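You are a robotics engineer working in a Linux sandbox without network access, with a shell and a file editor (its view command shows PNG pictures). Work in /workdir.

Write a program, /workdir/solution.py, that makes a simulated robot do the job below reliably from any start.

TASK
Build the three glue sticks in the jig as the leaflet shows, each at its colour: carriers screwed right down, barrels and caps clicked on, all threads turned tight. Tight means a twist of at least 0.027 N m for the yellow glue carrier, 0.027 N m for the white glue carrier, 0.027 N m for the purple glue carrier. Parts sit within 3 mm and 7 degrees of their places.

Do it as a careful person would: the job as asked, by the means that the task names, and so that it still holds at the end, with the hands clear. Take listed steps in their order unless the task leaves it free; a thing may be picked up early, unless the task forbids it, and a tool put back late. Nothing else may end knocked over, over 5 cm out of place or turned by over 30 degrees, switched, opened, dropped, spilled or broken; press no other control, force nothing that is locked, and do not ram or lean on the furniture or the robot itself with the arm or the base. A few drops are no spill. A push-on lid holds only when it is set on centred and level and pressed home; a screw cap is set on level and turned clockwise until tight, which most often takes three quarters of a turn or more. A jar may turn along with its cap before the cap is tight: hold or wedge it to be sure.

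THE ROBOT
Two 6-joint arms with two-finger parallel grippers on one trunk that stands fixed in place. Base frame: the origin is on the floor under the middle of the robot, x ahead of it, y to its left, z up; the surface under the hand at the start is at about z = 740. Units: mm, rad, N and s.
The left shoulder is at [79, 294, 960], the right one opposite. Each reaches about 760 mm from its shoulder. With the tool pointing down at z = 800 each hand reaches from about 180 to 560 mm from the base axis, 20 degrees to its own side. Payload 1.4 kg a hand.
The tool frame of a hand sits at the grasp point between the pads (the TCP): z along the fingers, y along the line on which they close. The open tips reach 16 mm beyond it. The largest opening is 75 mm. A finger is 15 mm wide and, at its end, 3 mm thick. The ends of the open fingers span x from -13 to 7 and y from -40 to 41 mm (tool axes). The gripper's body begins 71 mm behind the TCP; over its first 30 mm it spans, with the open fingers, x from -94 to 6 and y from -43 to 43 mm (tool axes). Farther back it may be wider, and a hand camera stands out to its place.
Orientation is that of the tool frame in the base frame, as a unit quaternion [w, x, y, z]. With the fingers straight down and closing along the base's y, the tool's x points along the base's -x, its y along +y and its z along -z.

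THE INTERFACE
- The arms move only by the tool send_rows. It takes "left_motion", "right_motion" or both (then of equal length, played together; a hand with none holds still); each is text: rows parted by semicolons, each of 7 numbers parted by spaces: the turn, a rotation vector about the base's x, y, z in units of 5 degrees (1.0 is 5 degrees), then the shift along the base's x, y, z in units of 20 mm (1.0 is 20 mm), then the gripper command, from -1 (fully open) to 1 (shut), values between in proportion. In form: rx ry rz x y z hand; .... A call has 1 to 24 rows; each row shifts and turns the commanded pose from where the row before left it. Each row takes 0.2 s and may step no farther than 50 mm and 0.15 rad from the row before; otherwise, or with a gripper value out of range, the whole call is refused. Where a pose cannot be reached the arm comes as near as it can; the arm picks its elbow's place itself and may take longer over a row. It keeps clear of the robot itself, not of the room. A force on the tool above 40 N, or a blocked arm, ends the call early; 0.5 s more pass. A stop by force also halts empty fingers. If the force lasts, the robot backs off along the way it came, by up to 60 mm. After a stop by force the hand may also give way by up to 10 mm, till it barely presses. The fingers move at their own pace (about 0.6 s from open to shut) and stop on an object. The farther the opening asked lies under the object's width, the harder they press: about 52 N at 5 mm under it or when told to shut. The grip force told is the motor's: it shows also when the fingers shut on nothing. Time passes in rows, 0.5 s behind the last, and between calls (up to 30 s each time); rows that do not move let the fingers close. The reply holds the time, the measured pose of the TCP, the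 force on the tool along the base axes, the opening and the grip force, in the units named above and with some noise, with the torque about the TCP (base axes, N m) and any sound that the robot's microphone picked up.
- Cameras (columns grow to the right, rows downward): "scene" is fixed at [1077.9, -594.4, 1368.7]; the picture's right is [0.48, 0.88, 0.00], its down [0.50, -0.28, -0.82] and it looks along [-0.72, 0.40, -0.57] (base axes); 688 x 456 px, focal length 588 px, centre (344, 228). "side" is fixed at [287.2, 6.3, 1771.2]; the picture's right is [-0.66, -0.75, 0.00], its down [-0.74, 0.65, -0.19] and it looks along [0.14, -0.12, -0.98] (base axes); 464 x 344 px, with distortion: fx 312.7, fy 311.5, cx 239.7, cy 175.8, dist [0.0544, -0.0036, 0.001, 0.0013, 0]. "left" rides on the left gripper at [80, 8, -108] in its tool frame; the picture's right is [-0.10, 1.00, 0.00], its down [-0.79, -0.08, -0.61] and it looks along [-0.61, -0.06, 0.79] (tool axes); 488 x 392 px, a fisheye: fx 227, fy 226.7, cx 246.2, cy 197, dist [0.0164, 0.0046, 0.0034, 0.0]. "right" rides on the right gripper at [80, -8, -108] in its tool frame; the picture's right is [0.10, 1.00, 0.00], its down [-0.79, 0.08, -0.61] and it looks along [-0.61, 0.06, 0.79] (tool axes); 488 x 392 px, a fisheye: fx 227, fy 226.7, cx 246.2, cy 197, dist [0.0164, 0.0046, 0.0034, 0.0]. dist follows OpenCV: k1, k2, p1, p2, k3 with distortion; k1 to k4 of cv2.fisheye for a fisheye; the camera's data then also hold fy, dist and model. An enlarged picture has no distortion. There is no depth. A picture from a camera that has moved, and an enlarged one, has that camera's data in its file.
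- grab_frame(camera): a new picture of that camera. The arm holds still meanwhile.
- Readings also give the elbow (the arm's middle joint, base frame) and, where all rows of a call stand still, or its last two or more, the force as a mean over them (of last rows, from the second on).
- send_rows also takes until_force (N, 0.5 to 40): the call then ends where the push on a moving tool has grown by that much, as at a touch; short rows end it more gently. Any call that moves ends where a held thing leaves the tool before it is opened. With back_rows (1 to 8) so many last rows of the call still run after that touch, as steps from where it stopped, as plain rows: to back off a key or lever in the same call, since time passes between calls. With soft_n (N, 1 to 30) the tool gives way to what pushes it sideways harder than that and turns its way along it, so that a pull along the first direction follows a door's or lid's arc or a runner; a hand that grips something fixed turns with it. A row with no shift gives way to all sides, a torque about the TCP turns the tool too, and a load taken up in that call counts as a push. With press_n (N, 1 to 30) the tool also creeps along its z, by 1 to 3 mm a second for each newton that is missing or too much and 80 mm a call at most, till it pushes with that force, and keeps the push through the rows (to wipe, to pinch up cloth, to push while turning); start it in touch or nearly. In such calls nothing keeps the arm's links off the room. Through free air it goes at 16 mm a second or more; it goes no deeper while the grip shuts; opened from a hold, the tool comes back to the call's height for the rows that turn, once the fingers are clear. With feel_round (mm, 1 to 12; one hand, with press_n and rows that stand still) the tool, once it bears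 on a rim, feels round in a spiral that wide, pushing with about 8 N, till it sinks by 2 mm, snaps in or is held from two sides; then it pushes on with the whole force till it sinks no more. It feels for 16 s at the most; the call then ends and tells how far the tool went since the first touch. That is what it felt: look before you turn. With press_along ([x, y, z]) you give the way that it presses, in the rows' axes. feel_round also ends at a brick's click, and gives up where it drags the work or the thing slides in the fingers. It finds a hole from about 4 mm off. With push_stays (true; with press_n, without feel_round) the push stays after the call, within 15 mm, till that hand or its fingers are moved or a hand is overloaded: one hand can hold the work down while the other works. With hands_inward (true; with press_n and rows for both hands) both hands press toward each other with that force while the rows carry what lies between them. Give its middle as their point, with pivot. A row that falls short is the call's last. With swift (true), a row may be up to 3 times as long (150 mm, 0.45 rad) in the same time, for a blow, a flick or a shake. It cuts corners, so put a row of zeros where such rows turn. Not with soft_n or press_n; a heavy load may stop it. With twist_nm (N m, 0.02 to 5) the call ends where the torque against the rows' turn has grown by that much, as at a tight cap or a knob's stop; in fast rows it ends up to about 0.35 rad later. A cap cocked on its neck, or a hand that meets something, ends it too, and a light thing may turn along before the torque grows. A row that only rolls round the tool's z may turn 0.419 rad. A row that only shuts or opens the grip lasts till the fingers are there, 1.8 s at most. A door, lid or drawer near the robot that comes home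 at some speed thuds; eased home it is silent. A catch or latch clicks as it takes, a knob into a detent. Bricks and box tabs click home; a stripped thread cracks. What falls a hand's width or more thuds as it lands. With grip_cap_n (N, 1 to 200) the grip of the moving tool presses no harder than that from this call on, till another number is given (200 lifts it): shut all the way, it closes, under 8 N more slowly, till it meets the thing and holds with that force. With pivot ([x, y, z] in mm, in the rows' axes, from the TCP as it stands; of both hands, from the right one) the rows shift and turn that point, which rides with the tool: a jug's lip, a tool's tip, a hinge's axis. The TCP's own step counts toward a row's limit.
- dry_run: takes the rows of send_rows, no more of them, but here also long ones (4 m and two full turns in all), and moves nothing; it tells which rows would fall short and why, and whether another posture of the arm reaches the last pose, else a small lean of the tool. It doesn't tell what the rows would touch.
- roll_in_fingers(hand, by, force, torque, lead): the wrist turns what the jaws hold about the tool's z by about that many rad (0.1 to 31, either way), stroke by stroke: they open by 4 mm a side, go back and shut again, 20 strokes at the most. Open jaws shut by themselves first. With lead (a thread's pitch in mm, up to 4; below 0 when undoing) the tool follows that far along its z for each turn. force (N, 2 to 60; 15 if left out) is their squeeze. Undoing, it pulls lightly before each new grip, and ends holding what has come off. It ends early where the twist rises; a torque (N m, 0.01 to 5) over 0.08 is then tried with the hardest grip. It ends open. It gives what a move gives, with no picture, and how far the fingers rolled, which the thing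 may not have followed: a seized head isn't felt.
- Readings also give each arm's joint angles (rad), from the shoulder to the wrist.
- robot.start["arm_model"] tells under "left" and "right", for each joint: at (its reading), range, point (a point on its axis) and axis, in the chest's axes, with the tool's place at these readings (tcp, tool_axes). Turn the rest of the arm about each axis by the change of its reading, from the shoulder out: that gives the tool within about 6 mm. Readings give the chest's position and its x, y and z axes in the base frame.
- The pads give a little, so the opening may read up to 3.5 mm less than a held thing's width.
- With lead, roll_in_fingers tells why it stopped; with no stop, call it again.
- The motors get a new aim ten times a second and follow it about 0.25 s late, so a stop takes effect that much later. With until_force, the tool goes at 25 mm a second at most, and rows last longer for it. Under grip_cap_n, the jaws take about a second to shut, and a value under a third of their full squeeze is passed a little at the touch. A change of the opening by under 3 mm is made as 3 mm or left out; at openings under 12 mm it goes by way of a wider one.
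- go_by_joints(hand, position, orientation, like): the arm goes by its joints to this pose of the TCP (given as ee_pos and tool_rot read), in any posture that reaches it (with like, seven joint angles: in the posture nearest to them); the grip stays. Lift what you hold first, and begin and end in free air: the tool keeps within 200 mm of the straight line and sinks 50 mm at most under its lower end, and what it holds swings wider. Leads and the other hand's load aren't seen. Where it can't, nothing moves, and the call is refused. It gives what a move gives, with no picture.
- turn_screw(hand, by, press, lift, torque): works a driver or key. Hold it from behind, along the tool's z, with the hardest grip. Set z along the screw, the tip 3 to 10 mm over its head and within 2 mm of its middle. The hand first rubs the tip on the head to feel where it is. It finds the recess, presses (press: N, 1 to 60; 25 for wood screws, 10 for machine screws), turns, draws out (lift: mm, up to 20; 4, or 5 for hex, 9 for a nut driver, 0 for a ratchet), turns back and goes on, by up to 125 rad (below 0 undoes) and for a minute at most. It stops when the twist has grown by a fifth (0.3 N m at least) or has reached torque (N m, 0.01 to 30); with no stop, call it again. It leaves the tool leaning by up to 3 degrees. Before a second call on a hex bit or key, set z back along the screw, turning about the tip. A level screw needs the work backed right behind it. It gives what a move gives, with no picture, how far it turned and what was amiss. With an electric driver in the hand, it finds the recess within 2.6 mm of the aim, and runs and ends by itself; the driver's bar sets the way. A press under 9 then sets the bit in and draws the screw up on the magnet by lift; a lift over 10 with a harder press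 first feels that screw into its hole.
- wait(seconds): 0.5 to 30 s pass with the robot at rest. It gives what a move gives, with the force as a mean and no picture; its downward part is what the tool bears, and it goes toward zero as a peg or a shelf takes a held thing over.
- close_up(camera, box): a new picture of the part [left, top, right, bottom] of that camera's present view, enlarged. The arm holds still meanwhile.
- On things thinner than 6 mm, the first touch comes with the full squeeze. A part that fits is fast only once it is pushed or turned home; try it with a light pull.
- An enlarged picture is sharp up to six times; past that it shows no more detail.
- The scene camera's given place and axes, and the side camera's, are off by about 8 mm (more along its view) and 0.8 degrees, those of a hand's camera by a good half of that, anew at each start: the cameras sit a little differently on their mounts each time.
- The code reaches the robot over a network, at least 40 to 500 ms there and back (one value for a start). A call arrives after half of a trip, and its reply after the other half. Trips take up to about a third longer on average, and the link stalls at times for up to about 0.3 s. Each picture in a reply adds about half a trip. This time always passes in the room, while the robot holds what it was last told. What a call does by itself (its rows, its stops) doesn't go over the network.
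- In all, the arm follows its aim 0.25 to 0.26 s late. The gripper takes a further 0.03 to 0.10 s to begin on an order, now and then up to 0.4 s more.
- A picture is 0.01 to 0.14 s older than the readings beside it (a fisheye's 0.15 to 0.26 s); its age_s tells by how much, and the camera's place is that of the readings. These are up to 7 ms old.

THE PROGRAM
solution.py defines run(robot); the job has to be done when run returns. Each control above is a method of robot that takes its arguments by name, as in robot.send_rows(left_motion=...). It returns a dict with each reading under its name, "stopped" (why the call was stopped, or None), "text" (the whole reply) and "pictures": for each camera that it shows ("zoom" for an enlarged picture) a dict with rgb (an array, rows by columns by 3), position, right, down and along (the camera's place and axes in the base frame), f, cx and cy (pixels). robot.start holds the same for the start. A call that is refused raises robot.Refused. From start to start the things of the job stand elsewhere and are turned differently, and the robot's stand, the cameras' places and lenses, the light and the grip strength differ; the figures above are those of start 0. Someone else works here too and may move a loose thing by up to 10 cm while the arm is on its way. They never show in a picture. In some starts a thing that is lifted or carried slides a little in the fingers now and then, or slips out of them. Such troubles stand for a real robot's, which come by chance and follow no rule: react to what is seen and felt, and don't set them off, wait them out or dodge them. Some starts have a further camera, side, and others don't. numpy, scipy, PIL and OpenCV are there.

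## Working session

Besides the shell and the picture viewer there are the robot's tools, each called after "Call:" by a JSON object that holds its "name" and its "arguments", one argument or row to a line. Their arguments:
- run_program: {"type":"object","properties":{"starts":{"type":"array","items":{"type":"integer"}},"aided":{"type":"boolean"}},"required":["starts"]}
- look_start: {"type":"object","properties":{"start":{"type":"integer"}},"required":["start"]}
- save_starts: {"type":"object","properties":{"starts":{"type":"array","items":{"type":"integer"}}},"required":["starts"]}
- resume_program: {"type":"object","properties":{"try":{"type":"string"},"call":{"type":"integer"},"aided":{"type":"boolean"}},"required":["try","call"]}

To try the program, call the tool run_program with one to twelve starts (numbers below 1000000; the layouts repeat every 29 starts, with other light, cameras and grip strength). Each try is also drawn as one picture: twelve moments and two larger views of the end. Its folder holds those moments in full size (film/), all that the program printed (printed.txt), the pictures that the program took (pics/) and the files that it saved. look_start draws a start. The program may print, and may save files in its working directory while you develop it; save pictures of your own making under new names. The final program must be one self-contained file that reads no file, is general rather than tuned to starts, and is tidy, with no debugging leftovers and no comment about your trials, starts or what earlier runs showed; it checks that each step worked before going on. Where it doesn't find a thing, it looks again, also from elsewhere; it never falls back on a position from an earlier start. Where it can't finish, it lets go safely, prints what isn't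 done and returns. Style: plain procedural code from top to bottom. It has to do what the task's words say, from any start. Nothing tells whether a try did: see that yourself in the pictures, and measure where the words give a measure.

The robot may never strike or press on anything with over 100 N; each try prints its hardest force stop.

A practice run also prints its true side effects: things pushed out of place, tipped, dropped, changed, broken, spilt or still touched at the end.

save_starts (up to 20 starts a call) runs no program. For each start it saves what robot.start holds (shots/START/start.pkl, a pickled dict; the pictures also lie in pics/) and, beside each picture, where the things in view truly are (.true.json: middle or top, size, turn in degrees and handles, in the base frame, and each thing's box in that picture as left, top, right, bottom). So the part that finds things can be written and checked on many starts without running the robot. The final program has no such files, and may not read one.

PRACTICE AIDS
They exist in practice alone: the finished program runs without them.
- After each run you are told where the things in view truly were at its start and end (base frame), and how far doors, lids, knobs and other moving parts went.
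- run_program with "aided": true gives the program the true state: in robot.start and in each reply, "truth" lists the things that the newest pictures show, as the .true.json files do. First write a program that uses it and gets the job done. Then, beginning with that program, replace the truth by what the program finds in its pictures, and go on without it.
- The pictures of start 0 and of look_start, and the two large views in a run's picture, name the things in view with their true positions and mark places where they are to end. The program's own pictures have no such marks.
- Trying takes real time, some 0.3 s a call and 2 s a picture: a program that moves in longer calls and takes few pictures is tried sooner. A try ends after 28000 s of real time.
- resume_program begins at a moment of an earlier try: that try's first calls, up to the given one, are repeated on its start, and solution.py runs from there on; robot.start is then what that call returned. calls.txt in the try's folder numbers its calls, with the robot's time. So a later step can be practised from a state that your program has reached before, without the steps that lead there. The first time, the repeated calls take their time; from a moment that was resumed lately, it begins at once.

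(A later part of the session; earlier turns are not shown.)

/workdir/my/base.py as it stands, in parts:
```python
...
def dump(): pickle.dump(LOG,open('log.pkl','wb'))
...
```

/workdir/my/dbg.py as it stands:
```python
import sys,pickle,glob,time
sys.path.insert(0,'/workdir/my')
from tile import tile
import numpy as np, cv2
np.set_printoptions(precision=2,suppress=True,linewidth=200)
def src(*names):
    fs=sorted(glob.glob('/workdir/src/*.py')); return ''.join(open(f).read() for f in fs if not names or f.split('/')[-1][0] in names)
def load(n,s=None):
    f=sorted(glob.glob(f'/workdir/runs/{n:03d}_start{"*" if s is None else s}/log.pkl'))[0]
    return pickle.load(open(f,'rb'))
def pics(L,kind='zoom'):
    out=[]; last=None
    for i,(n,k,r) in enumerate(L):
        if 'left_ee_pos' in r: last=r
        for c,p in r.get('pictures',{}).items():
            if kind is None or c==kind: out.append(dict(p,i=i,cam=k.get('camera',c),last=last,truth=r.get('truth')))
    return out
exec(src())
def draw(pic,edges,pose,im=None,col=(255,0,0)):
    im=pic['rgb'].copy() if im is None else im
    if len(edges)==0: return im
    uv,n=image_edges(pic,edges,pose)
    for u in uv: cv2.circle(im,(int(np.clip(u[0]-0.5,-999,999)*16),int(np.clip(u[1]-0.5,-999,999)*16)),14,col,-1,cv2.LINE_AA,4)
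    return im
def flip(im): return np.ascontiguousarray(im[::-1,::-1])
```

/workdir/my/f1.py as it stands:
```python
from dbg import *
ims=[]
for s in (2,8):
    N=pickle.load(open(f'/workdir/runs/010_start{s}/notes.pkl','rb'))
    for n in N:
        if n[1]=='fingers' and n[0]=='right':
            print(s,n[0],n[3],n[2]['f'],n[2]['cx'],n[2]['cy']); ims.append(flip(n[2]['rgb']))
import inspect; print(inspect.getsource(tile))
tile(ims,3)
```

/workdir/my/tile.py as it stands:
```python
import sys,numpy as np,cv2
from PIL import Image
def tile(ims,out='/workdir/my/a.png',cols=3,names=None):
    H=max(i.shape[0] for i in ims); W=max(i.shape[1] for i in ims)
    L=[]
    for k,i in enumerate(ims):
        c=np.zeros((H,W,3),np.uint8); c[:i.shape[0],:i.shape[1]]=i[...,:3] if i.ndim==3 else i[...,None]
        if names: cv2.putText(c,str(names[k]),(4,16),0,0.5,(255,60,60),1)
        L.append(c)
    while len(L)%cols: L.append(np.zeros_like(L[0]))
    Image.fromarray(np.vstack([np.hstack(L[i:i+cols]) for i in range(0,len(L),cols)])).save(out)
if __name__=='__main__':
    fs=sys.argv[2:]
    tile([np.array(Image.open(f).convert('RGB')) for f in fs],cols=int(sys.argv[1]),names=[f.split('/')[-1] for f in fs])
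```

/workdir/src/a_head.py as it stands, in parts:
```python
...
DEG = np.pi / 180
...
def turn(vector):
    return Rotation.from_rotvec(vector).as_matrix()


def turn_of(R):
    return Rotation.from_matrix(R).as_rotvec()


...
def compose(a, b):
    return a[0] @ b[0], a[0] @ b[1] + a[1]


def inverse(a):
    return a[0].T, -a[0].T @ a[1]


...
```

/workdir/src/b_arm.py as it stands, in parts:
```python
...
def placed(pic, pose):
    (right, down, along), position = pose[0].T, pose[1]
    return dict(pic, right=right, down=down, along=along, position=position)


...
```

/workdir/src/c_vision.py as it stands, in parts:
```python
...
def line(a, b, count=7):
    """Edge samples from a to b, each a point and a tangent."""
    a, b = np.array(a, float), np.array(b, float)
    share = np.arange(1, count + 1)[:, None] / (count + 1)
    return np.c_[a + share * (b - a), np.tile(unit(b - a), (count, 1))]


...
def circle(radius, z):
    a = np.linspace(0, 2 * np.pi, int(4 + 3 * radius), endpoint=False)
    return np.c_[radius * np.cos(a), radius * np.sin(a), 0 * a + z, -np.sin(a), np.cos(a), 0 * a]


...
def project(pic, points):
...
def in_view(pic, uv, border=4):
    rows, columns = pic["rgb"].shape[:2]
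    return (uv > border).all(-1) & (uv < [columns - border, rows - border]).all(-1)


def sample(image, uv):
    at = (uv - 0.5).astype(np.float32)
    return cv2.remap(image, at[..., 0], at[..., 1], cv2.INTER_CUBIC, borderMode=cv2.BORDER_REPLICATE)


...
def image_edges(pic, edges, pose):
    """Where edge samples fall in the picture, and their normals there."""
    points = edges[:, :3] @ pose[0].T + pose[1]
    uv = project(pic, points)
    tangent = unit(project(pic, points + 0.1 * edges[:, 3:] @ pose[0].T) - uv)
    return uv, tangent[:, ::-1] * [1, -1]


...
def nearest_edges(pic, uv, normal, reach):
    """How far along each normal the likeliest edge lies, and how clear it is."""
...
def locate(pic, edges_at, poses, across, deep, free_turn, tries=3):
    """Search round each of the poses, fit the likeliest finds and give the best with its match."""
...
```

```bash
cd /workdir/my; sed -i 's/tile(ims,3)/tile(ims)/; /inspect/d' f1.py; python3 f1.py
```

```text
2 right 75.0 620.6 242.8 232.4
2 right 50.0 620.6 242.8 232.4
2 right 25.0 620.6 242.8 232.4
8 right 75.0 621.1 246.0 232.4
8 right 50.0 621.1 246.0 232.4
8 right 25.0 621.1 246.0 232.4
```

View /workdir/my/a.png

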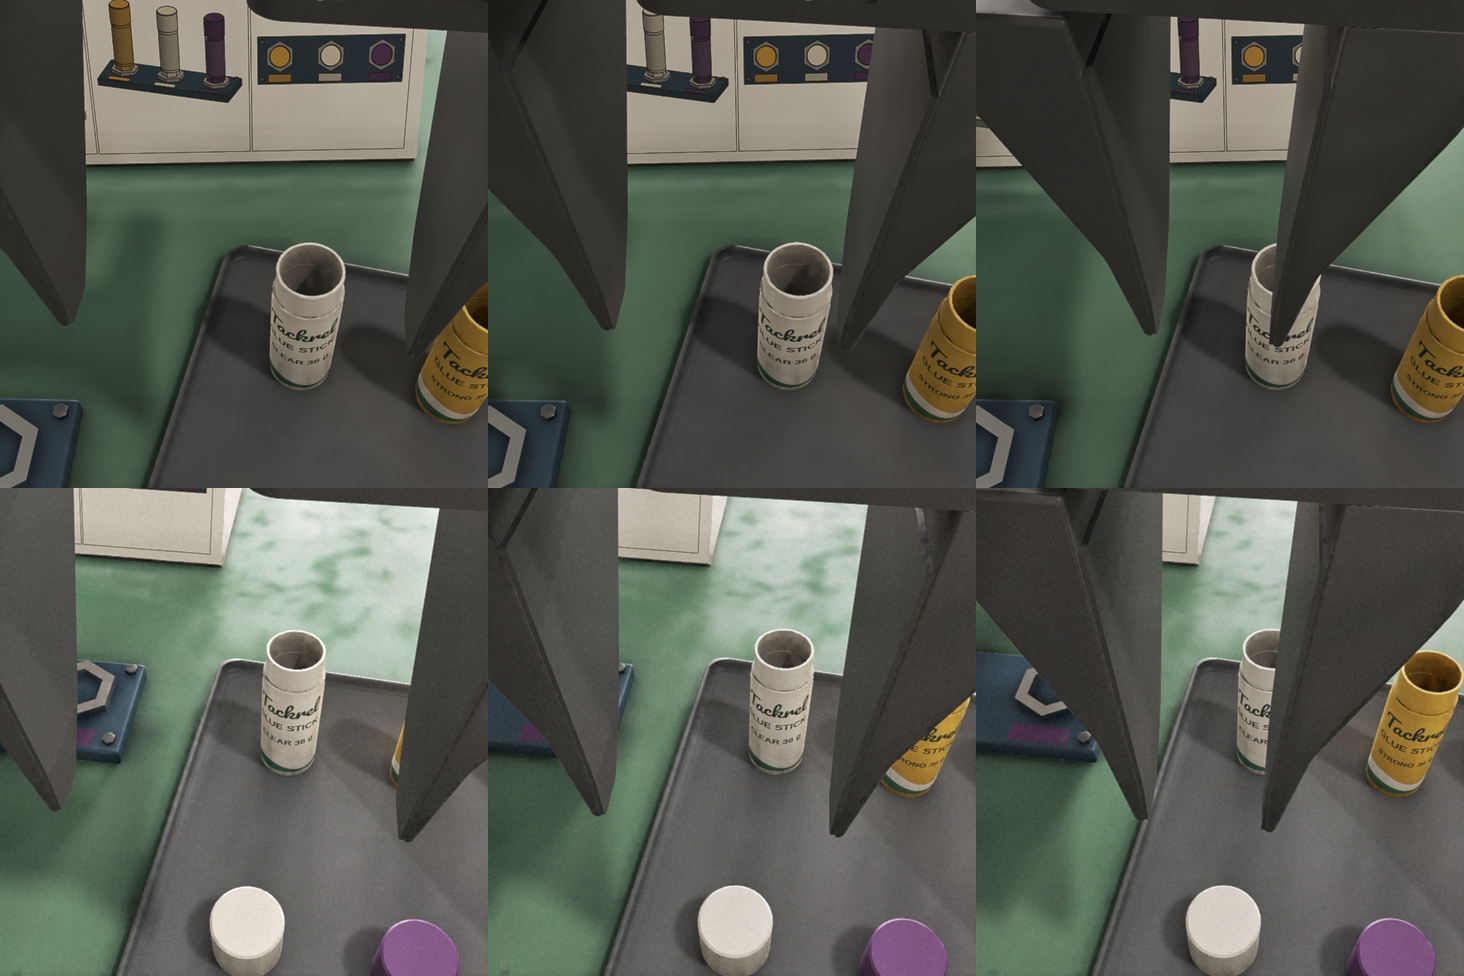

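```bash
cd /workdir/my; cat > f2.py <<'EOF'
from dbg import *
ims=[]
for s in (2,25):
    N=pickle.load(open(f'/workdir/runs/010_start{s}/notes.pkl','rb'))
    for n in N:
        if n[1]=='fingers' and n[0]=='right' and n[3]<60:
            pic=placed(n[2],n[4])
            for sg in (-1,1):
                z,x=np.meshgrid(np.arange(-60,25,0.2),np.arange(-45,20,0.2),indexing='ij')
                P=np.dstack([x,0*x+sg*n[3]/2,z]); uv=project(pic,P)
                im=sample(pic['rgb'],uv); im=(255*(im/255.)**0.5).astype(np.uint8)
                for zz in range(-60,25,10): im[int((zz+60)*5),::4]=(255,0,0)
                for xx in range(-40,20,10): im[::4,int((xx+45)*5)]=(255,0,0) if xx else (0,0,255)
                ims.append(im)
tile(ims,cols=4)
EOF
python3 f2.py
```

```text
(no output)
```

View /workdir/my/a.png

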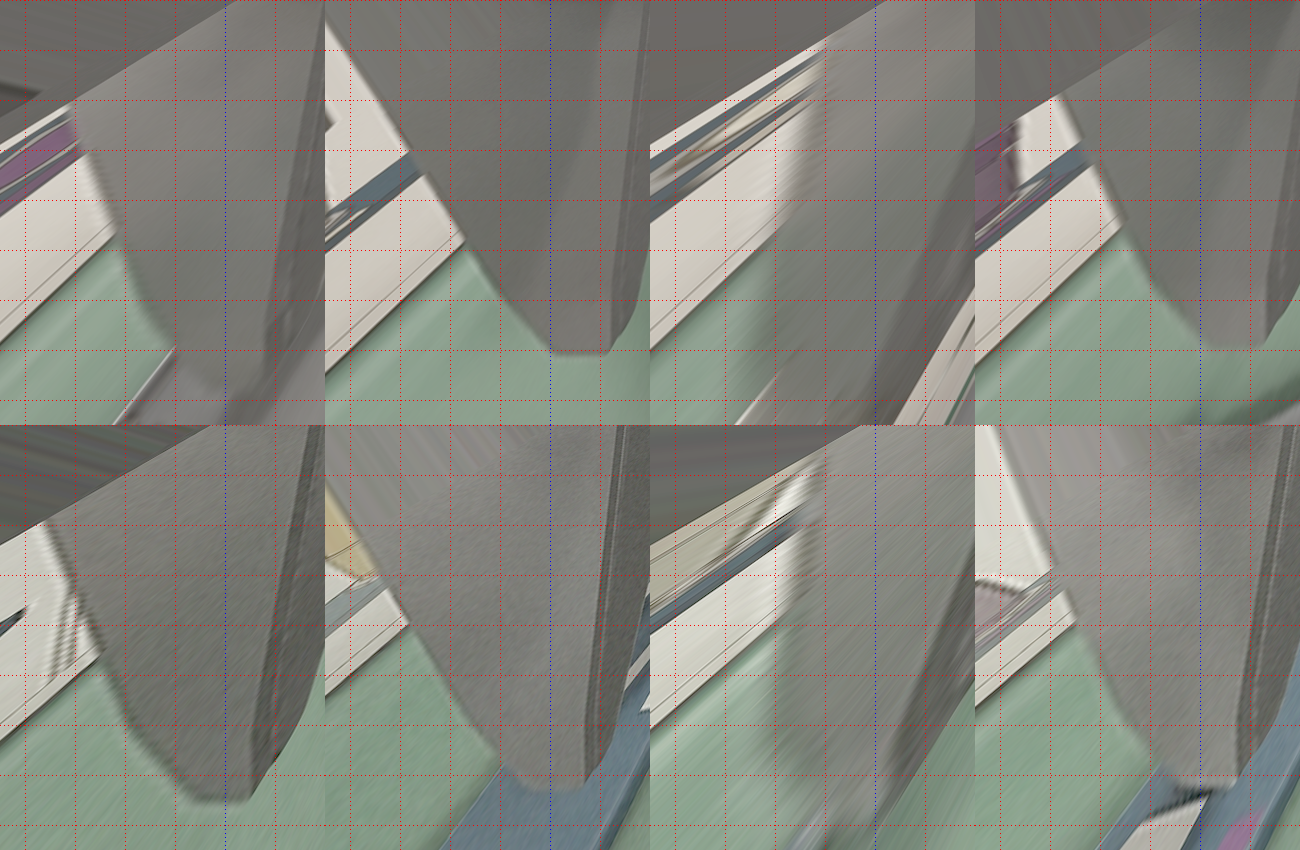

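```bash
cd /workdir/my; cat > f3.py <<'EOF'
from dbg import *
from scipy.optimize import least_squares
D=[];M=[]
for s in (2,8,25):
    N=pickle.load(open(f'/workdir/runs/010_start{s}/notes.pkl','rb'))
    for side in ('right','left'):
        for n in N:
            if n[1]=='fingers' and n[0]==side: D.append((len(M),dict(n[2]),n[3])); m=n[4]
        M.append(m)
pickle.dump((D,M),open('fing.pkl','wb'))
ims=[]
for k,pic,w in D:
    if w==50:
        p=placed(pic,M[k]); im=(255*(pic['rgb']/255.)**0.6).astype(np.uint8)
        for sg in (-1,1):
            for c,col in (([[-5.5,0,14],[-12,0,5],[-20,0,-8],[-28,0,-25],[-38,0,-45]],(255,0,0)),([[5.5,2,14],[6,5,0],[8,10,-20],[10,22,-45]],(0,0,255))):
                c=np.array(c,float); c[:,1]=sg*(c[:,1]+w/2)
                for u in project(p,c): cv2.circle(im,tuple(u.astype(int)),2,col,-1)
        ims.append(flip(im))
tile(ims)
EOF
python3 f3.py
```

```text
(no output)
```

View /workdir/my/a.png

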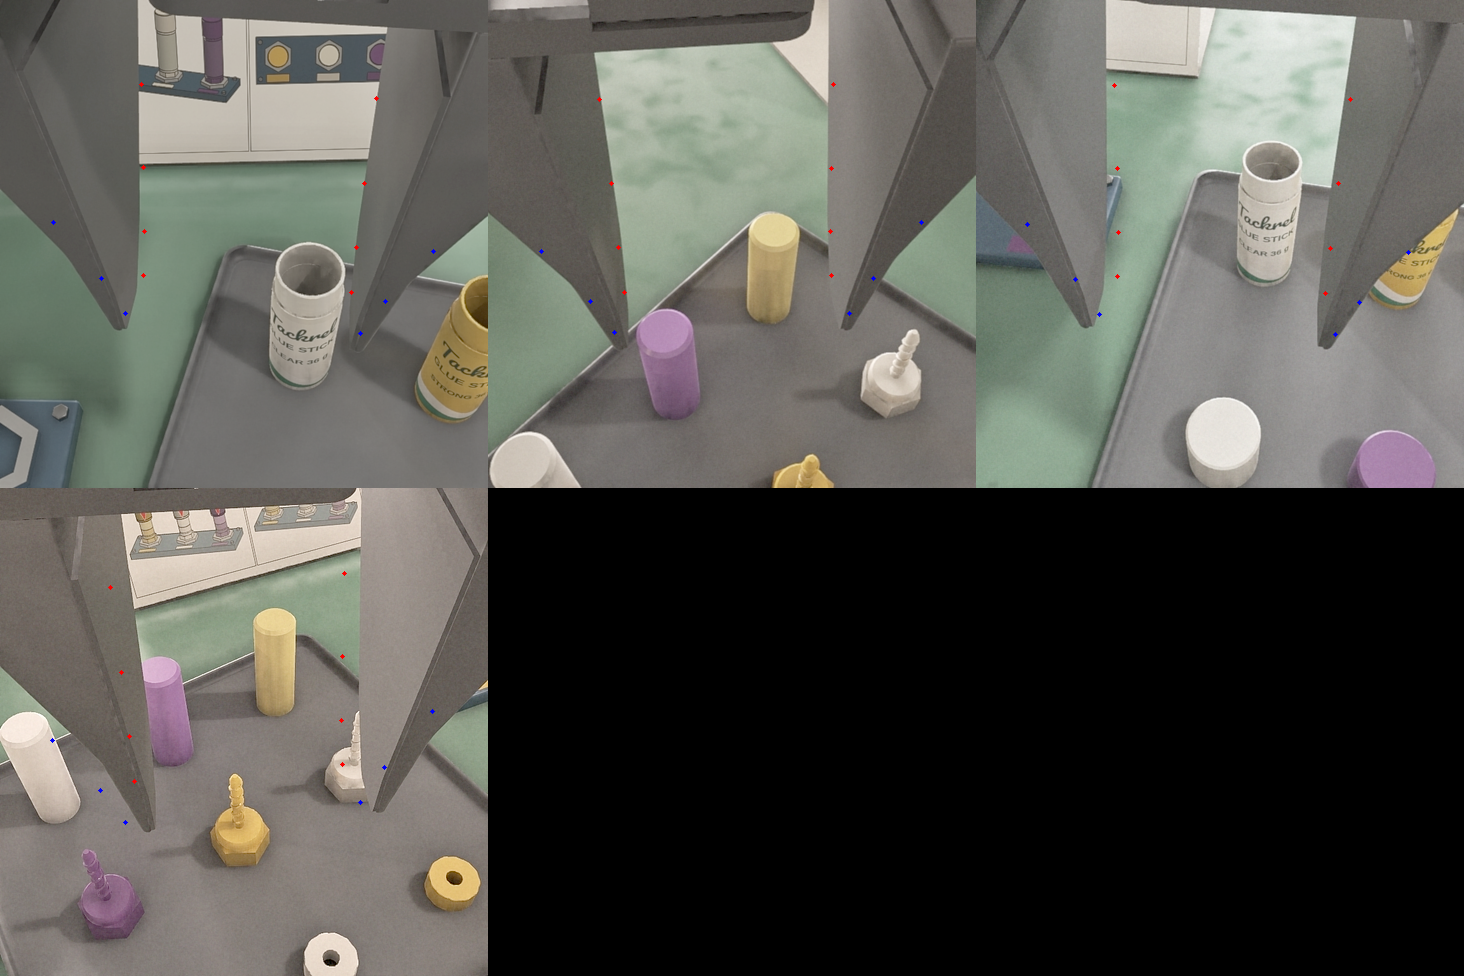

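```bash
cd /workdir/my; cat > f4.py <<'EOF'
from dbg import *
from scipy.optimize import least_squares
D,M=pickle.load(open('fing.pkl','rb'))
print([(k,w) for k,p,w in D])
A0=np.array([[-33,0,-38],[-27,0,-23],[-20,0,-8],[-12,0,6],[-5.5,0,15],[5,0,15],[5.5,2,15],[5.5,4.5,5],[7,8.5,-9],[9,19,-25],[11,30,-40]],float)
CNT=[8,8,8,5,3,1,6,8,8,8]
def edges(A,w):
    E=[]
    for sg in (-1,1):
        c=A.copy(); c[:,1]=sg*(c[:,1]+w/2)
        E+=[line(a,b,n) for a,b,n in zip(c,c[1:],CNT)]
    return np.vstack(E)
I=(np.eye(3),np.zeros(3))
P=[I]*len(M)
for k in range(len(M)):
    pic,w=[(p,w) for kk,p,w in D if kk==k][1]; pic=placed(pic,M[k])
    P[k],m=locate(pic,lambda _:edges(A0,w),[I],8,8,0.01); print(P[k][1],m)
x=np.r_[A0.ravel(),np.concatenate([np.r_[p[1],turn_of(p[0])] for p in P])]
n=A0.size
for reach in (14,12,10,8,6,5,4,3,3,3):
    G=[]
    for k,pic,w in D:
        q=placed(pic,M[k]); E=edges(x[:n].reshape(-1,3),w); v=x[n+6*k:n+6*k+6]
        uv,nr=image_edges(q,E,(turn(v[3:]),v[:3])); off,cl=nearest_edges(q,uv,nr,reach); cl=cl*in_view(q,uv)
        G.append((uv+off[:,None]*nr,nr,cl))
    def res(x):
        out=[]
        for (k,pic,w),(g,nr,cl) in zip(D,G):
            q=placed(pic,M[k]); E=edges(x[:n].reshape(-1,3),w); v=x[n+6*k:n+6*k+6]
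            out.append(((project(q,E[:,:3]@turn(v[3:]).T+v[:3])-g)*nr).sum(1)*cl)
        V=x[n:].reshape(-1,6)
        return np.r_[np.concatenate(out),(x[:n]-A0.ravel())/10,(V/[5,5,5,.01,.01,.01]).ravel(),(x[14]-16)*3,(x[17]-16)*3,(x[12]+x[15])*3]
    S=least_squares(res,x,loss='cauchy',f_scale=reach/5,max_nfev=12,x_scale=np.r_[np.ones(n),np.tile([1,1,1,.01,.01,.01],len(M))]); x=S.x
    print(reach,np.median(abs(S.fun)),np.mean(abs(S.fun)<0.7))
A=x[:n].reshape(-1,3); print(A); V=x[n:].reshape(-1,6); print(V*[1,1,1,57.3,57.3,57.3])
for k in range(len(M)):
    m=compose(inverse((turn(V[k,3:]),V[k,:3])),M[k]); d=compose(inverse(M[k]),m); print(d[1],np.degrees(turn_of(d[0])))
ims=[]
for k,pic,w in D:
    if k in (0,3):
        q=placed(pic,M[k]); q['rgb']=(255*(pic['rgb']/255.)**0.6).astype(np.uint8); ims.append(flip(draw(q,edges(A,w),(turn(V[k,3:]),V[k,:3]))))
tile(ims)
EOF
time python3 f4.py
```

```text
[(0, 75.0), (0, 50.0), (0, 25.0), (1, 75.0), (1, 50.0), (1, 25.0), (2, 75.0), (2, 50.0), (2, 25.0), (3, 75.0), (3, 50.0), (3, 25.0), (4, 75.1), (4, 49.9), (4, 24.9), (5, 75.1), (5, 49.9), (5, 24.9)]
[ 1.85  0.53 -2.01] 0.5370370370370371
[-3.71 -0.2   1.06] 0.5727272727272728
[2.79 1.84 0.25] 0.5648148148148148
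[-2.14 -4.56  0.46] 0.5779816513761468
[-1.6   0.29  0.45] 0.5454545454545454
[ 2.4   0.18 -8.16] 0.4857142857142857
14 0.3815967763108938 0.6414529914529915
12 0.2687656206078649 0.7085470085470086
10 0.24206360724130793 0.726068376068376
8 0.13573330066431005 0.7923076923076923
6 0.10535222991689698 0.8341880341880342
5 0.10276343538852206 0.8551282051282051
4 0.08253999036891833 0.8692307692307693
3 0.06418018405256783 0.8965811965811966
3 0.05744153146904543 0.9038461538461539
3 0.06187425091020428 0.9081196581196581
[[-51.18   2.27 -35.32]
 [-28.71   0.8  -10.29]
 [-23.87   0.45  -5.01]
 [-17.53   0.04   2.  ]
 [ -5.19   0.08  16.  ]
 [  5.2    0.09  15.98]
 [  7.64   1.02  13.2 ]
 [  5.92   2.87  15.57]
 [  6.02   7.52 -10.94]
 [ 10.42 -32.65  21.63]
 [ 23.14  27.26 -41.97]]
[[  4.5    0.72  -2.29   0.16  -0.41   0.34]
 [  0.62  -0.32   3.97  -0.11  -0.12  -0.23]
 [  4.03   2.03  -2.95  -0.53   0.26  -0.1 ]
 [  1.03  -4.72   0.77  -0.12   0.25   0.01]
 [ -0.32   0.26  -1.47  -0.06   0.07  -0.14]
 [  2.62  -2.19 -14.69  -7.33  -0.08  -6.55]]
[-1.98  2.96  4.56] [ 0.39  0.37 -0.15]
[ 0.93  3.16 -2.76] [ 0.11 -0.24  0.11]
[-1.28  0.75  4.64] [-0.2  -0.49 -0.26]
[ 4.96  0.3  -0.28] [-0.26 -0.07 -0.07]
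[ 0.11 -1.33  0.95] [-0.07 -0.14  0.07]
[22.63 -8.21 15.25] [-0.62 -9.78  0.71]
real	1m2.428s
user	1m11.225s
sys	0m0.291s
```

View /workdir/my/a.png

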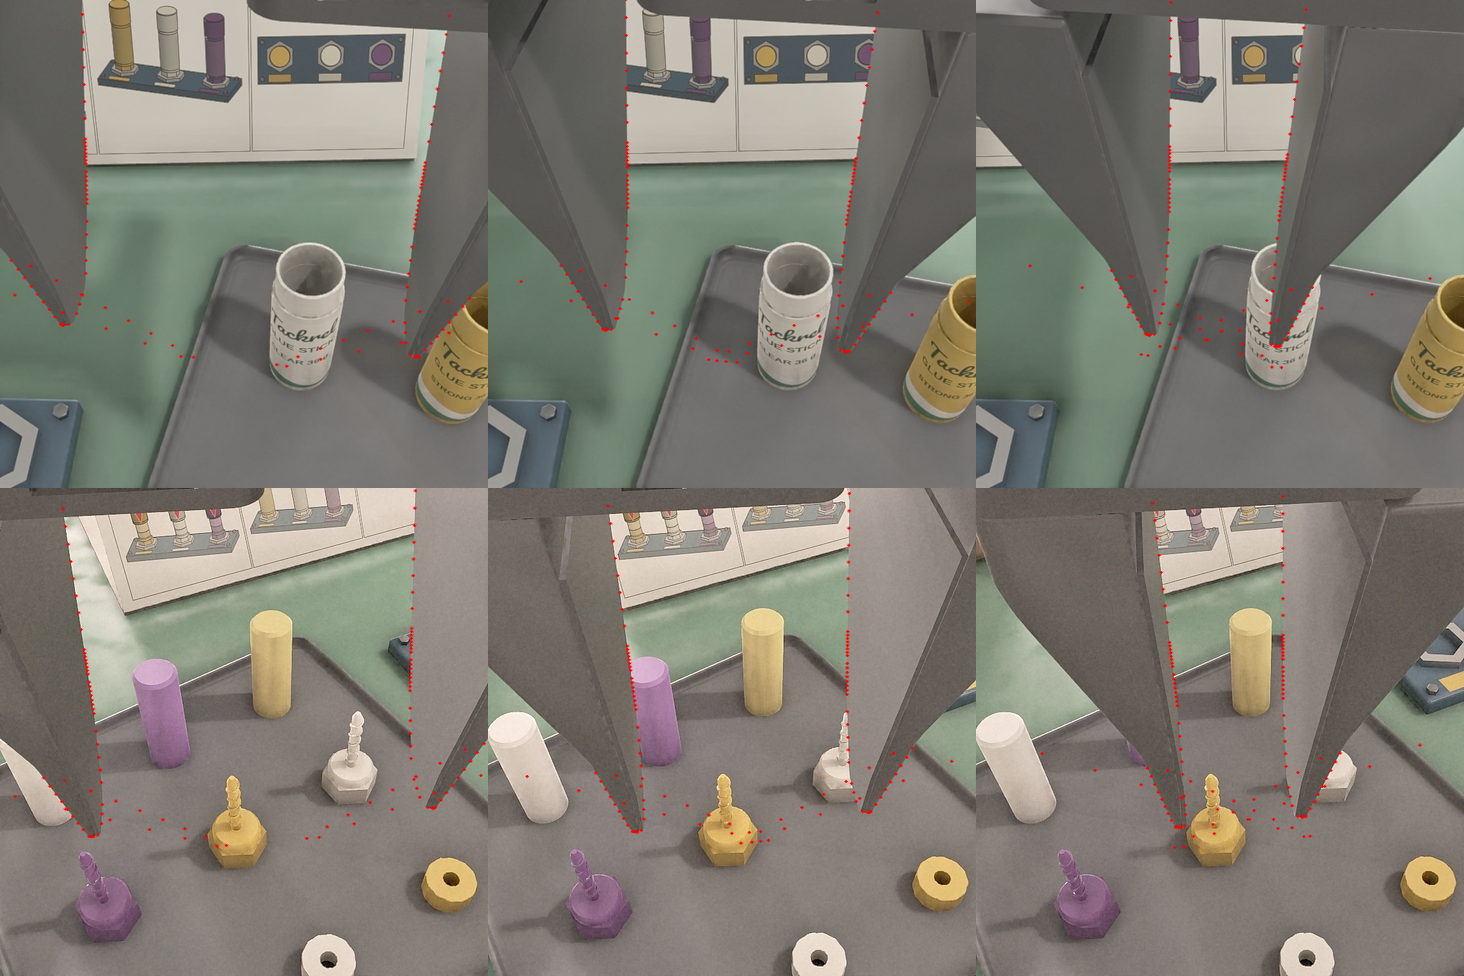

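```bash
cd /workdir/my; cat > f5.py <<'EOF'
from dbg import *
D,M=pickle.load(open('fing.pkl','rb'))
ims=[]
for k,pic,w in D:
    if k in (2,5) and w<60:
        im=flip((255*(pic['rgb']/255.)**0.6).astype(np.uint8)); im=cv2.resize(im,None,fx=1.5,fy=1.5,interpolation=cv2.INTER_CUBIC)
        for g in range(0,488,50): im[int(g*1.5),::6]=(255,0,0); im[::6,int(g*1.5)]=(255,0,0)
        ims.append(im)
tile(ims,cols=2)
EOF
python3 f5.py
```

```text
(no output)
```

View /workdir/my/a.png

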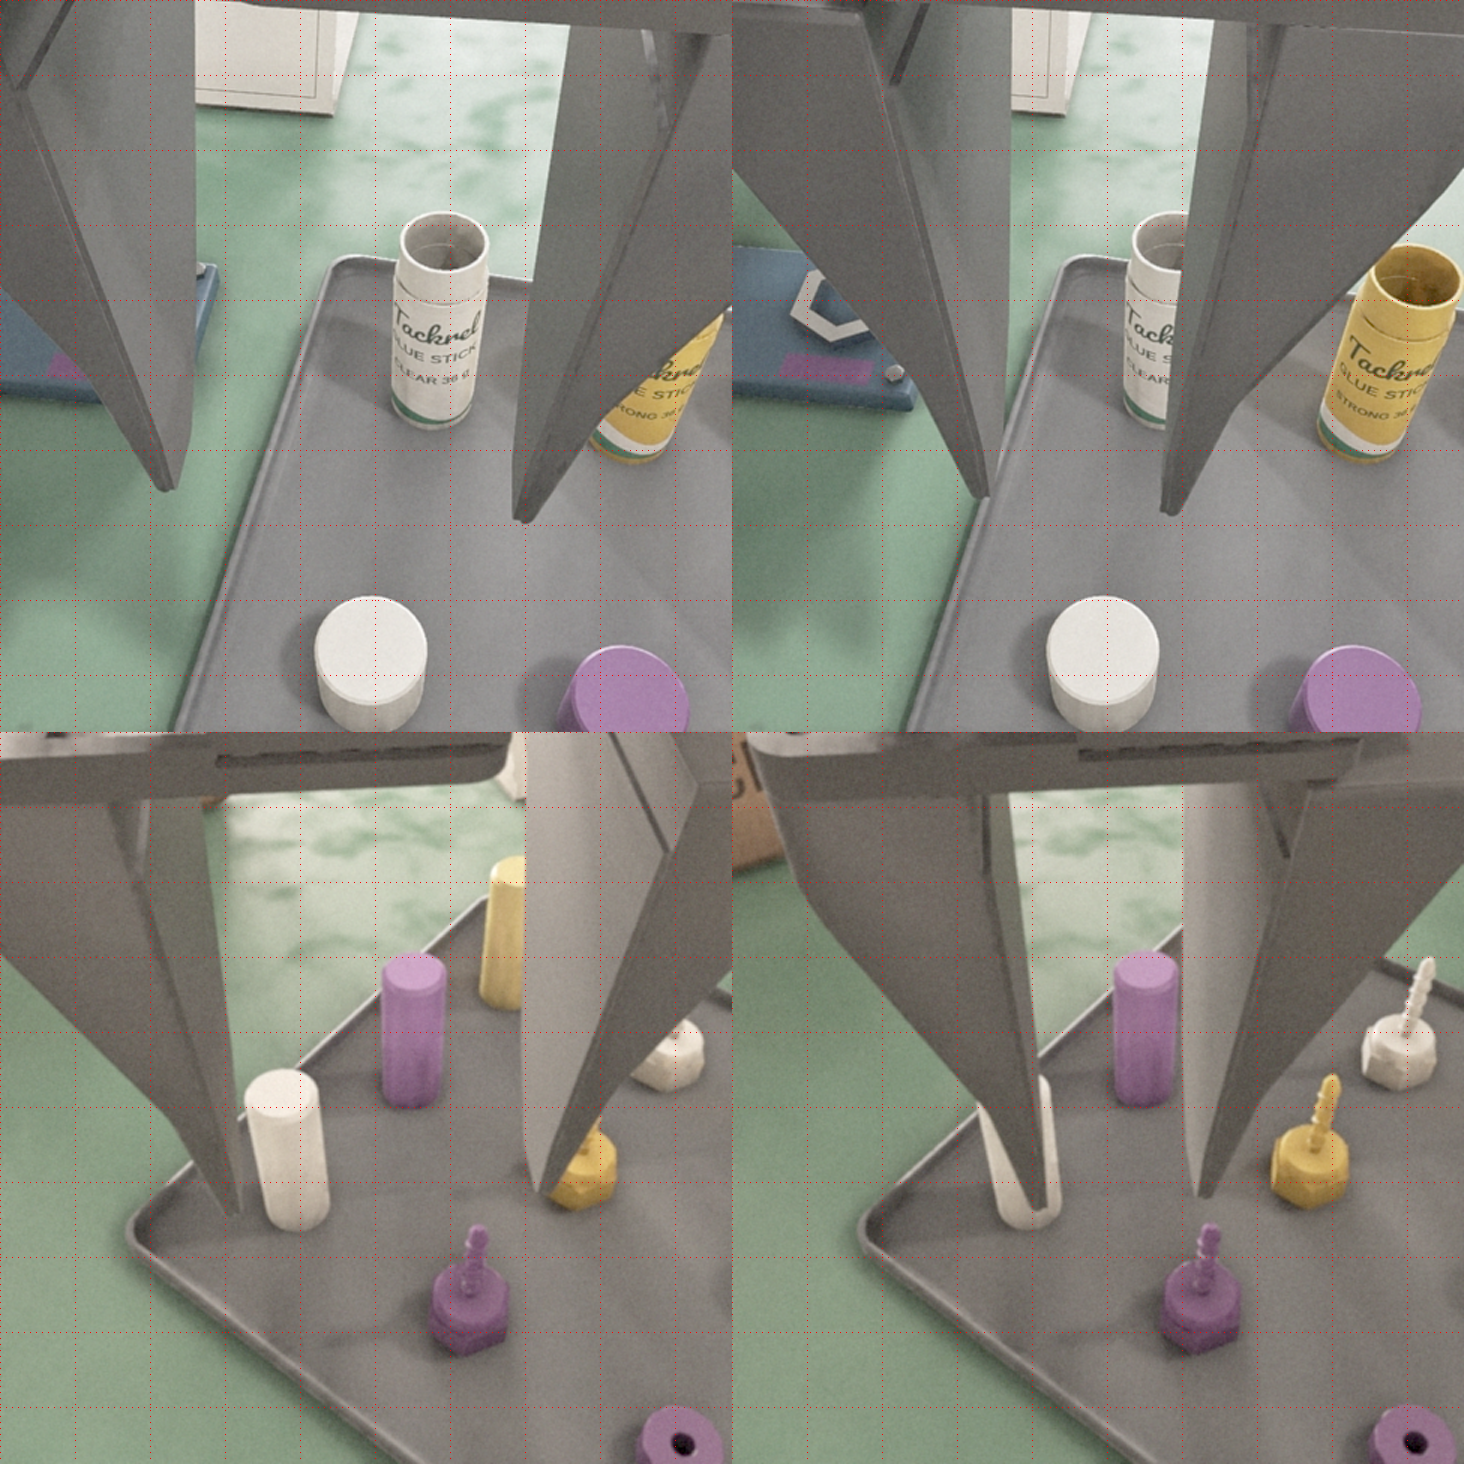

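```bash
cd /workdir/my; cat > f6.py <<'EOF'
from dbg import *
from scipy.optimize import least_squares
D,M=pickle.load(open('fing.pkl','rb'))
pose=(turn(np.array([-0.53,0.26,-0.1])*DEG),np.array([4.03,2.03,-2.95]))
P={int(round(w)):placed(p,M[2]) for k,p,w in D if k==2}
def tri(obs):
    def r(v):
        out=[]
        for w,sg,u,vv in obs:
            X=np.array([v[0],sg*(v[1]+w/2),v[2]])
            out.append(project(P[w],pose[0]@X+pose[1])-(488-np.array([u,vv])/1.5))
        return np.concatenate(out)
    s=least_squares(r,[5,5,0]); print(s.x,s.fun)
tri([(50,1,160,489),(50,-1,531,522),(25,1,246,497),(25,-1,446,513)])
tri([(50,1,98,392),(50,-1,588,420),(25,1,180,400),(25,-1,503,412)])
tri([(50,1,20,88),(25,1,892-732,83)])
for w,sg,u,v in ((25,1,0,168),(25,-1,732,165),(50,1,0,285),(50,-1,732,300)):
  for x in (5,10,15):
    s=least_squares(lambda a:project(P[w],pose[0]@np.array([x,sg*(a[0]+w/2),a[1]])+pose[1])-(488-np.array([u,v])/1.5),[20,-20]); print(w,sg,x,s.x)
EOF
python3 f6.py
```

```text
[ 4.96  2.78 16.9 ] [-0.84 -0.07  0.92  0.43  2.12  0.5   0.38 -0.65]
[ 3.22  8.16 -5.68] [ 0.38  4.11 -5.88 -4.53 -6.31  4.41  1.64 -4.6 ]
[  7.45   2.91 -55.76] [-0.31  4.7   0.3  -4.66]
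25 1 5 [ 21.83 -43.58]
25 1 10 [ 18.8  -47.87]
25 1 15 [ 15.78 -52.16]
25 -1 5 [ 23.73 -49.97]
25 -1 10 [ 21.79 -53.81]
25 -1 15 [ 19.85 -57.65]
50 1 5 [ 14.66 -26.15]
50 1 10 [ 11.26 -31.66]
50 1 15 [  7.86 -37.17]
50 -1 5 [ 16.72 -32.59]
50 -1 10 [ 14.39 -37.65]
50 -1 15 [ 12.07 -42.71]
```

```bash
cd /workdir/my; cat > f4.py <<'EOF'
from dbg import *
from scipy.optimize import least_squares
D,M=pickle.load(open('fing.pkl','rb'))
A0=np.array([[-45,1.8,-29],[-17.5,0.04,2],[-5.2,0,16],[5.2,0,16],[5,2.8,16.9],[4,7,-2],[8,20,-45]],float)
B0=np.array([[4,7,-2],[8,20,-45]],float)
CNT=[16,6,3,1,8,14]
def edges(A,w):
    E=[]
    for sg in (-1,1):
        c=A[:7].copy()
        if sg<0: c[5:]=A[7:]
        c[:,1]=sg*(c[:,1]+w/2)
        E+=[line(a,b,n) for a,b,n in zip(c,c[1:],CNT)]
    return np.vstack(E)
A0=np.vstack([A0,B0])
I=(np.eye(3),np.zeros(3))
P=[I]*len(M)
for k in range(len(M)):
    pic,w=[(p,w) for kk,p,w in D if kk==k][1]; pic=placed(pic,M[k])
    P[k],m=locate(pic,lambda _:edges(A0,w),[I],12,14,0.001); print(P[k][1],m)
x=np.r_[A0.ravel(),np.concatenate([np.r_[p[1],turn_of(p[0])] for p in P])]
n=A0.size
for reach in (10,8,6,5,4,3,3,3):
    G=[]
    for k,pic,w in D:
        q=placed(pic,M[k]); E=edges(x[:n].reshape(-1,3),w); v=x[n+6*k:n+6*k+6]
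        uv,nr=image_edges(q,E,(turn(v[3:]),v[:3])); off,cl=nearest_edges(q,uv,nr,reach); cl=cl*in_view(q,uv); pic['tones']=q['tones']
        G.append((uv+off[:,None]*nr,nr,cl))
    def res(x):
        out=[]
        for (k,pic,w),(g,nr,cl) in zip(D,G):
            q=placed(pic,M[k]); E=edges(x[:n].reshape(-1,3),w); v=x[n+6*k:n+6*k+6]
            r=((project(q,E[:,:3]@turn(v[3:]).T+v[:3])-g)*nr).sum(1); c=reach/5
            out.append(cl*np.sign(r)*c*np.sqrt(np.log1p((r/c)**2))*2)
        V=x[n:].reshape(-1,6)
        return np.r_[np.concatenate(out),(x[:n]-A0.ravel())/3,(V/[5,5,5,.008,.008,.008]).ravel(),(x[8]-16)*10,(x[11]-16)*10,(x[6]+x[9])*10]
    S=least_squares(res,x,max_nfev=10,x_scale=np.r_[np.ones(n),np.tile([1,1,1,.01,.01,.01],len(M))]); x=S.x
    print(reach,np.median(abs(S.fun)),np.mean(abs(S.fun)<1))
A=x[:n].reshape(-1,3); print(A); V=x[n:].reshape(-1,6); print(V*[1,1,1,57.3,57.3,57.3])
for k in range(len(M)):
    m=compose(inverse((turn(V[k,3:]),V[k,:3])),M[k]); d=compose(inverse(M[k]),m); print(d[1],np.degrees(turn_of(d[0])))
ims=[]
for k,pic,w in D:
    if k in (0,5):
        q=placed(pic,M[k]); q['rgb']=(255*(pic['rgb']/255.)**0.6).astype(np.uint8); ims.append(flip(draw(q,edges(A,w),(turn(V[k,3:]),V[k,:3]))))
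tile(ims)
EOF
time python3 f4.py
```

```text
[ 4.32  0.53 -2.89] 0.788235294117647
[ 0.26 -0.2   3.24] 0.7528089887640449
[ 3.34  1.97 -4.1 ] 0.7058823529411765
[ 0.51 -4.7   0.07] 0.7613636363636364
[-0.69  0.29 -2.67] 0.7558139534883721
[-9.53 -5.11  8.79] 0.7096774193548387
10 0.25800233217949253 0.8734671125975474
8 0.15275767498201365 0.9503901895206243
6 0.14740904655584874 0.9487179487179487
5 0.1440036187585424 0.9520624303232998
4 0.13935183003061194 0.9537346711259754
3 0.13691741559440446 0.9587513935340022
3 0.13768745540400856 0.9565217391304348
3 0.13954314108169533 0.9576365663322185
[[-45.55   1.93 -28.51]
 [-17.97   0.06   2.04]
 [ -5.32   0.06  16.01]
 [  5.32   0.05  16.02]
 [  5.67   2.69  16.73]
 [  5.94   7.56 -11.54]
 [  5.91  21.36 -44.42]
 [  5.83   7.63 -11.36]
 [  5.97  21.35 -44.45]]
[[ 4.72  0.73 -2.38  0.19 -0.36  0.37]
 [ 0.83 -0.32  3.87 -0.1  -0.06 -0.2 ]
 [ 4.23  2.02 -3.15 -0.54  0.42 -0.13]
 [ 1.24 -4.69  0.58 -0.07  0.4   0.07]
 [-0.12  0.26 -1.65  0.01  0.12 -0.15]
 [-9.41 -4.92  9.24 -0.11 -0.41  0.6 ]]
[-2.1   2.96  4.76] [ 0.34  0.4  -0.15]
[ 0.89  3.11 -2.56] [ 0.05 -0.21  0.09]
[-1.2   0.43  4.91] [-0.37 -0.53 -0.25]
[ 4.75  0.02 -0.  ] [-0.4   0.02 -0.08]
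[-0.03 -1.4   1.21] [-0.12 -0.09  0.11]
[  3.35  -1.14 -13.34] [ 0.4   0.25 -0.56]
real	0m19.625s
user	0m24.217s
sys	0m0.168s
```

View /workdir/my/a.png

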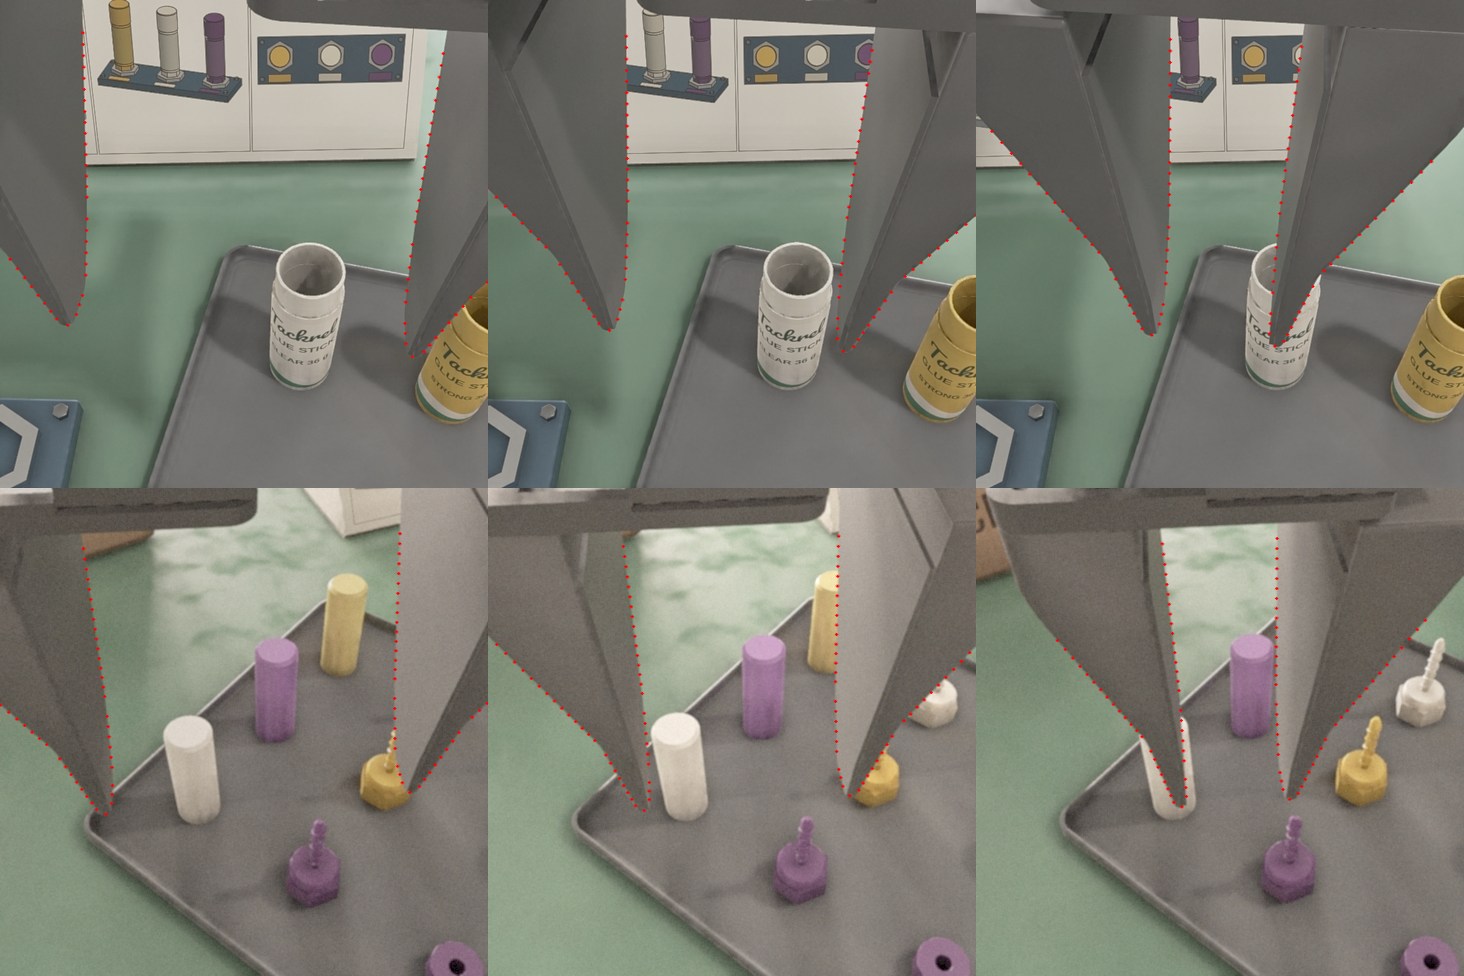

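```bash
cd /workdir/my; ls ../shots/0 ../shots/0/pics; cat > lay.py <<'EOF'
import json,glob,numpy as np
def things(s):
    T={}
    for f in glob.glob(f'/workdir/shots/{s}/**/*.true.json',recursive=True):
        j=json.load(open(f)); j=j if isinstance(j,list) else j.get('things',j)
        for t in j: T[t['name']]=t
    return T
if __name__=='__main__':
    T=things(0)
    for k,t in T.items(): print(k,{a:b for a,b in t.items() if a not in('name','box')}) if 'white' in k or not any(c in k for c in('yellow','purple')) else 0
EOF
python3 lay.py
```

```text
../shots/0:
pics
start.pkl

../shots/0/pics:
000_left.json
000_left.png
000_left.true.json
000_right.json
000_right.png
000_right.true.json
000_scene.json
000_scene.png
000_scene.true.json
000_side.json
000_side.png
000_side.true.json
white twist knob {'centre': [449.0, 8.0, 774.0], 'size': [27.0, 31.0, 61.0], 'yaw': -111.0, 'tilt': 0, 'foot_top_z': [744.0, 805.0]}
white glue core {'centre': [578.0, 118.0, 778.0], 'size': [24.0, 24.0, 68.0], 'yaw': -111.0, 'tilt': 0, 'foot_top_z': [744.0, 812.0]}
white glue carrier {'centre': [401.0, 107.0, 750.0], 'size': [25.0, 25.0, 12.0], 'yaw': -111.0, 'tilt': 0, 'foot_top_z': [744.0, 756.0]}
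white stick barrel {'centre': [516.0, -479.0, 786.0], 'size': [31.0, 31.0, 84.0], 'yaw': -103.0, 'tilt': 0, 'foot_top_z': [744.0, 828.0]}
white sample cap {'centre': [404.0, -453.0, 758.0], 'size': [33.0, 33.0, 29.0], 'yaw': -103.0, 'tilt': 0, 'foot_top_z': [744.0, 773.0]}
kitting tray {'centre': [476.0, 78.0, 745.0], 'size': [260.0, 250.0, 11.0], 'yaw': -111.0, 'tilt': 0, 'foot_top_z': [740.0, 751.0]}
```

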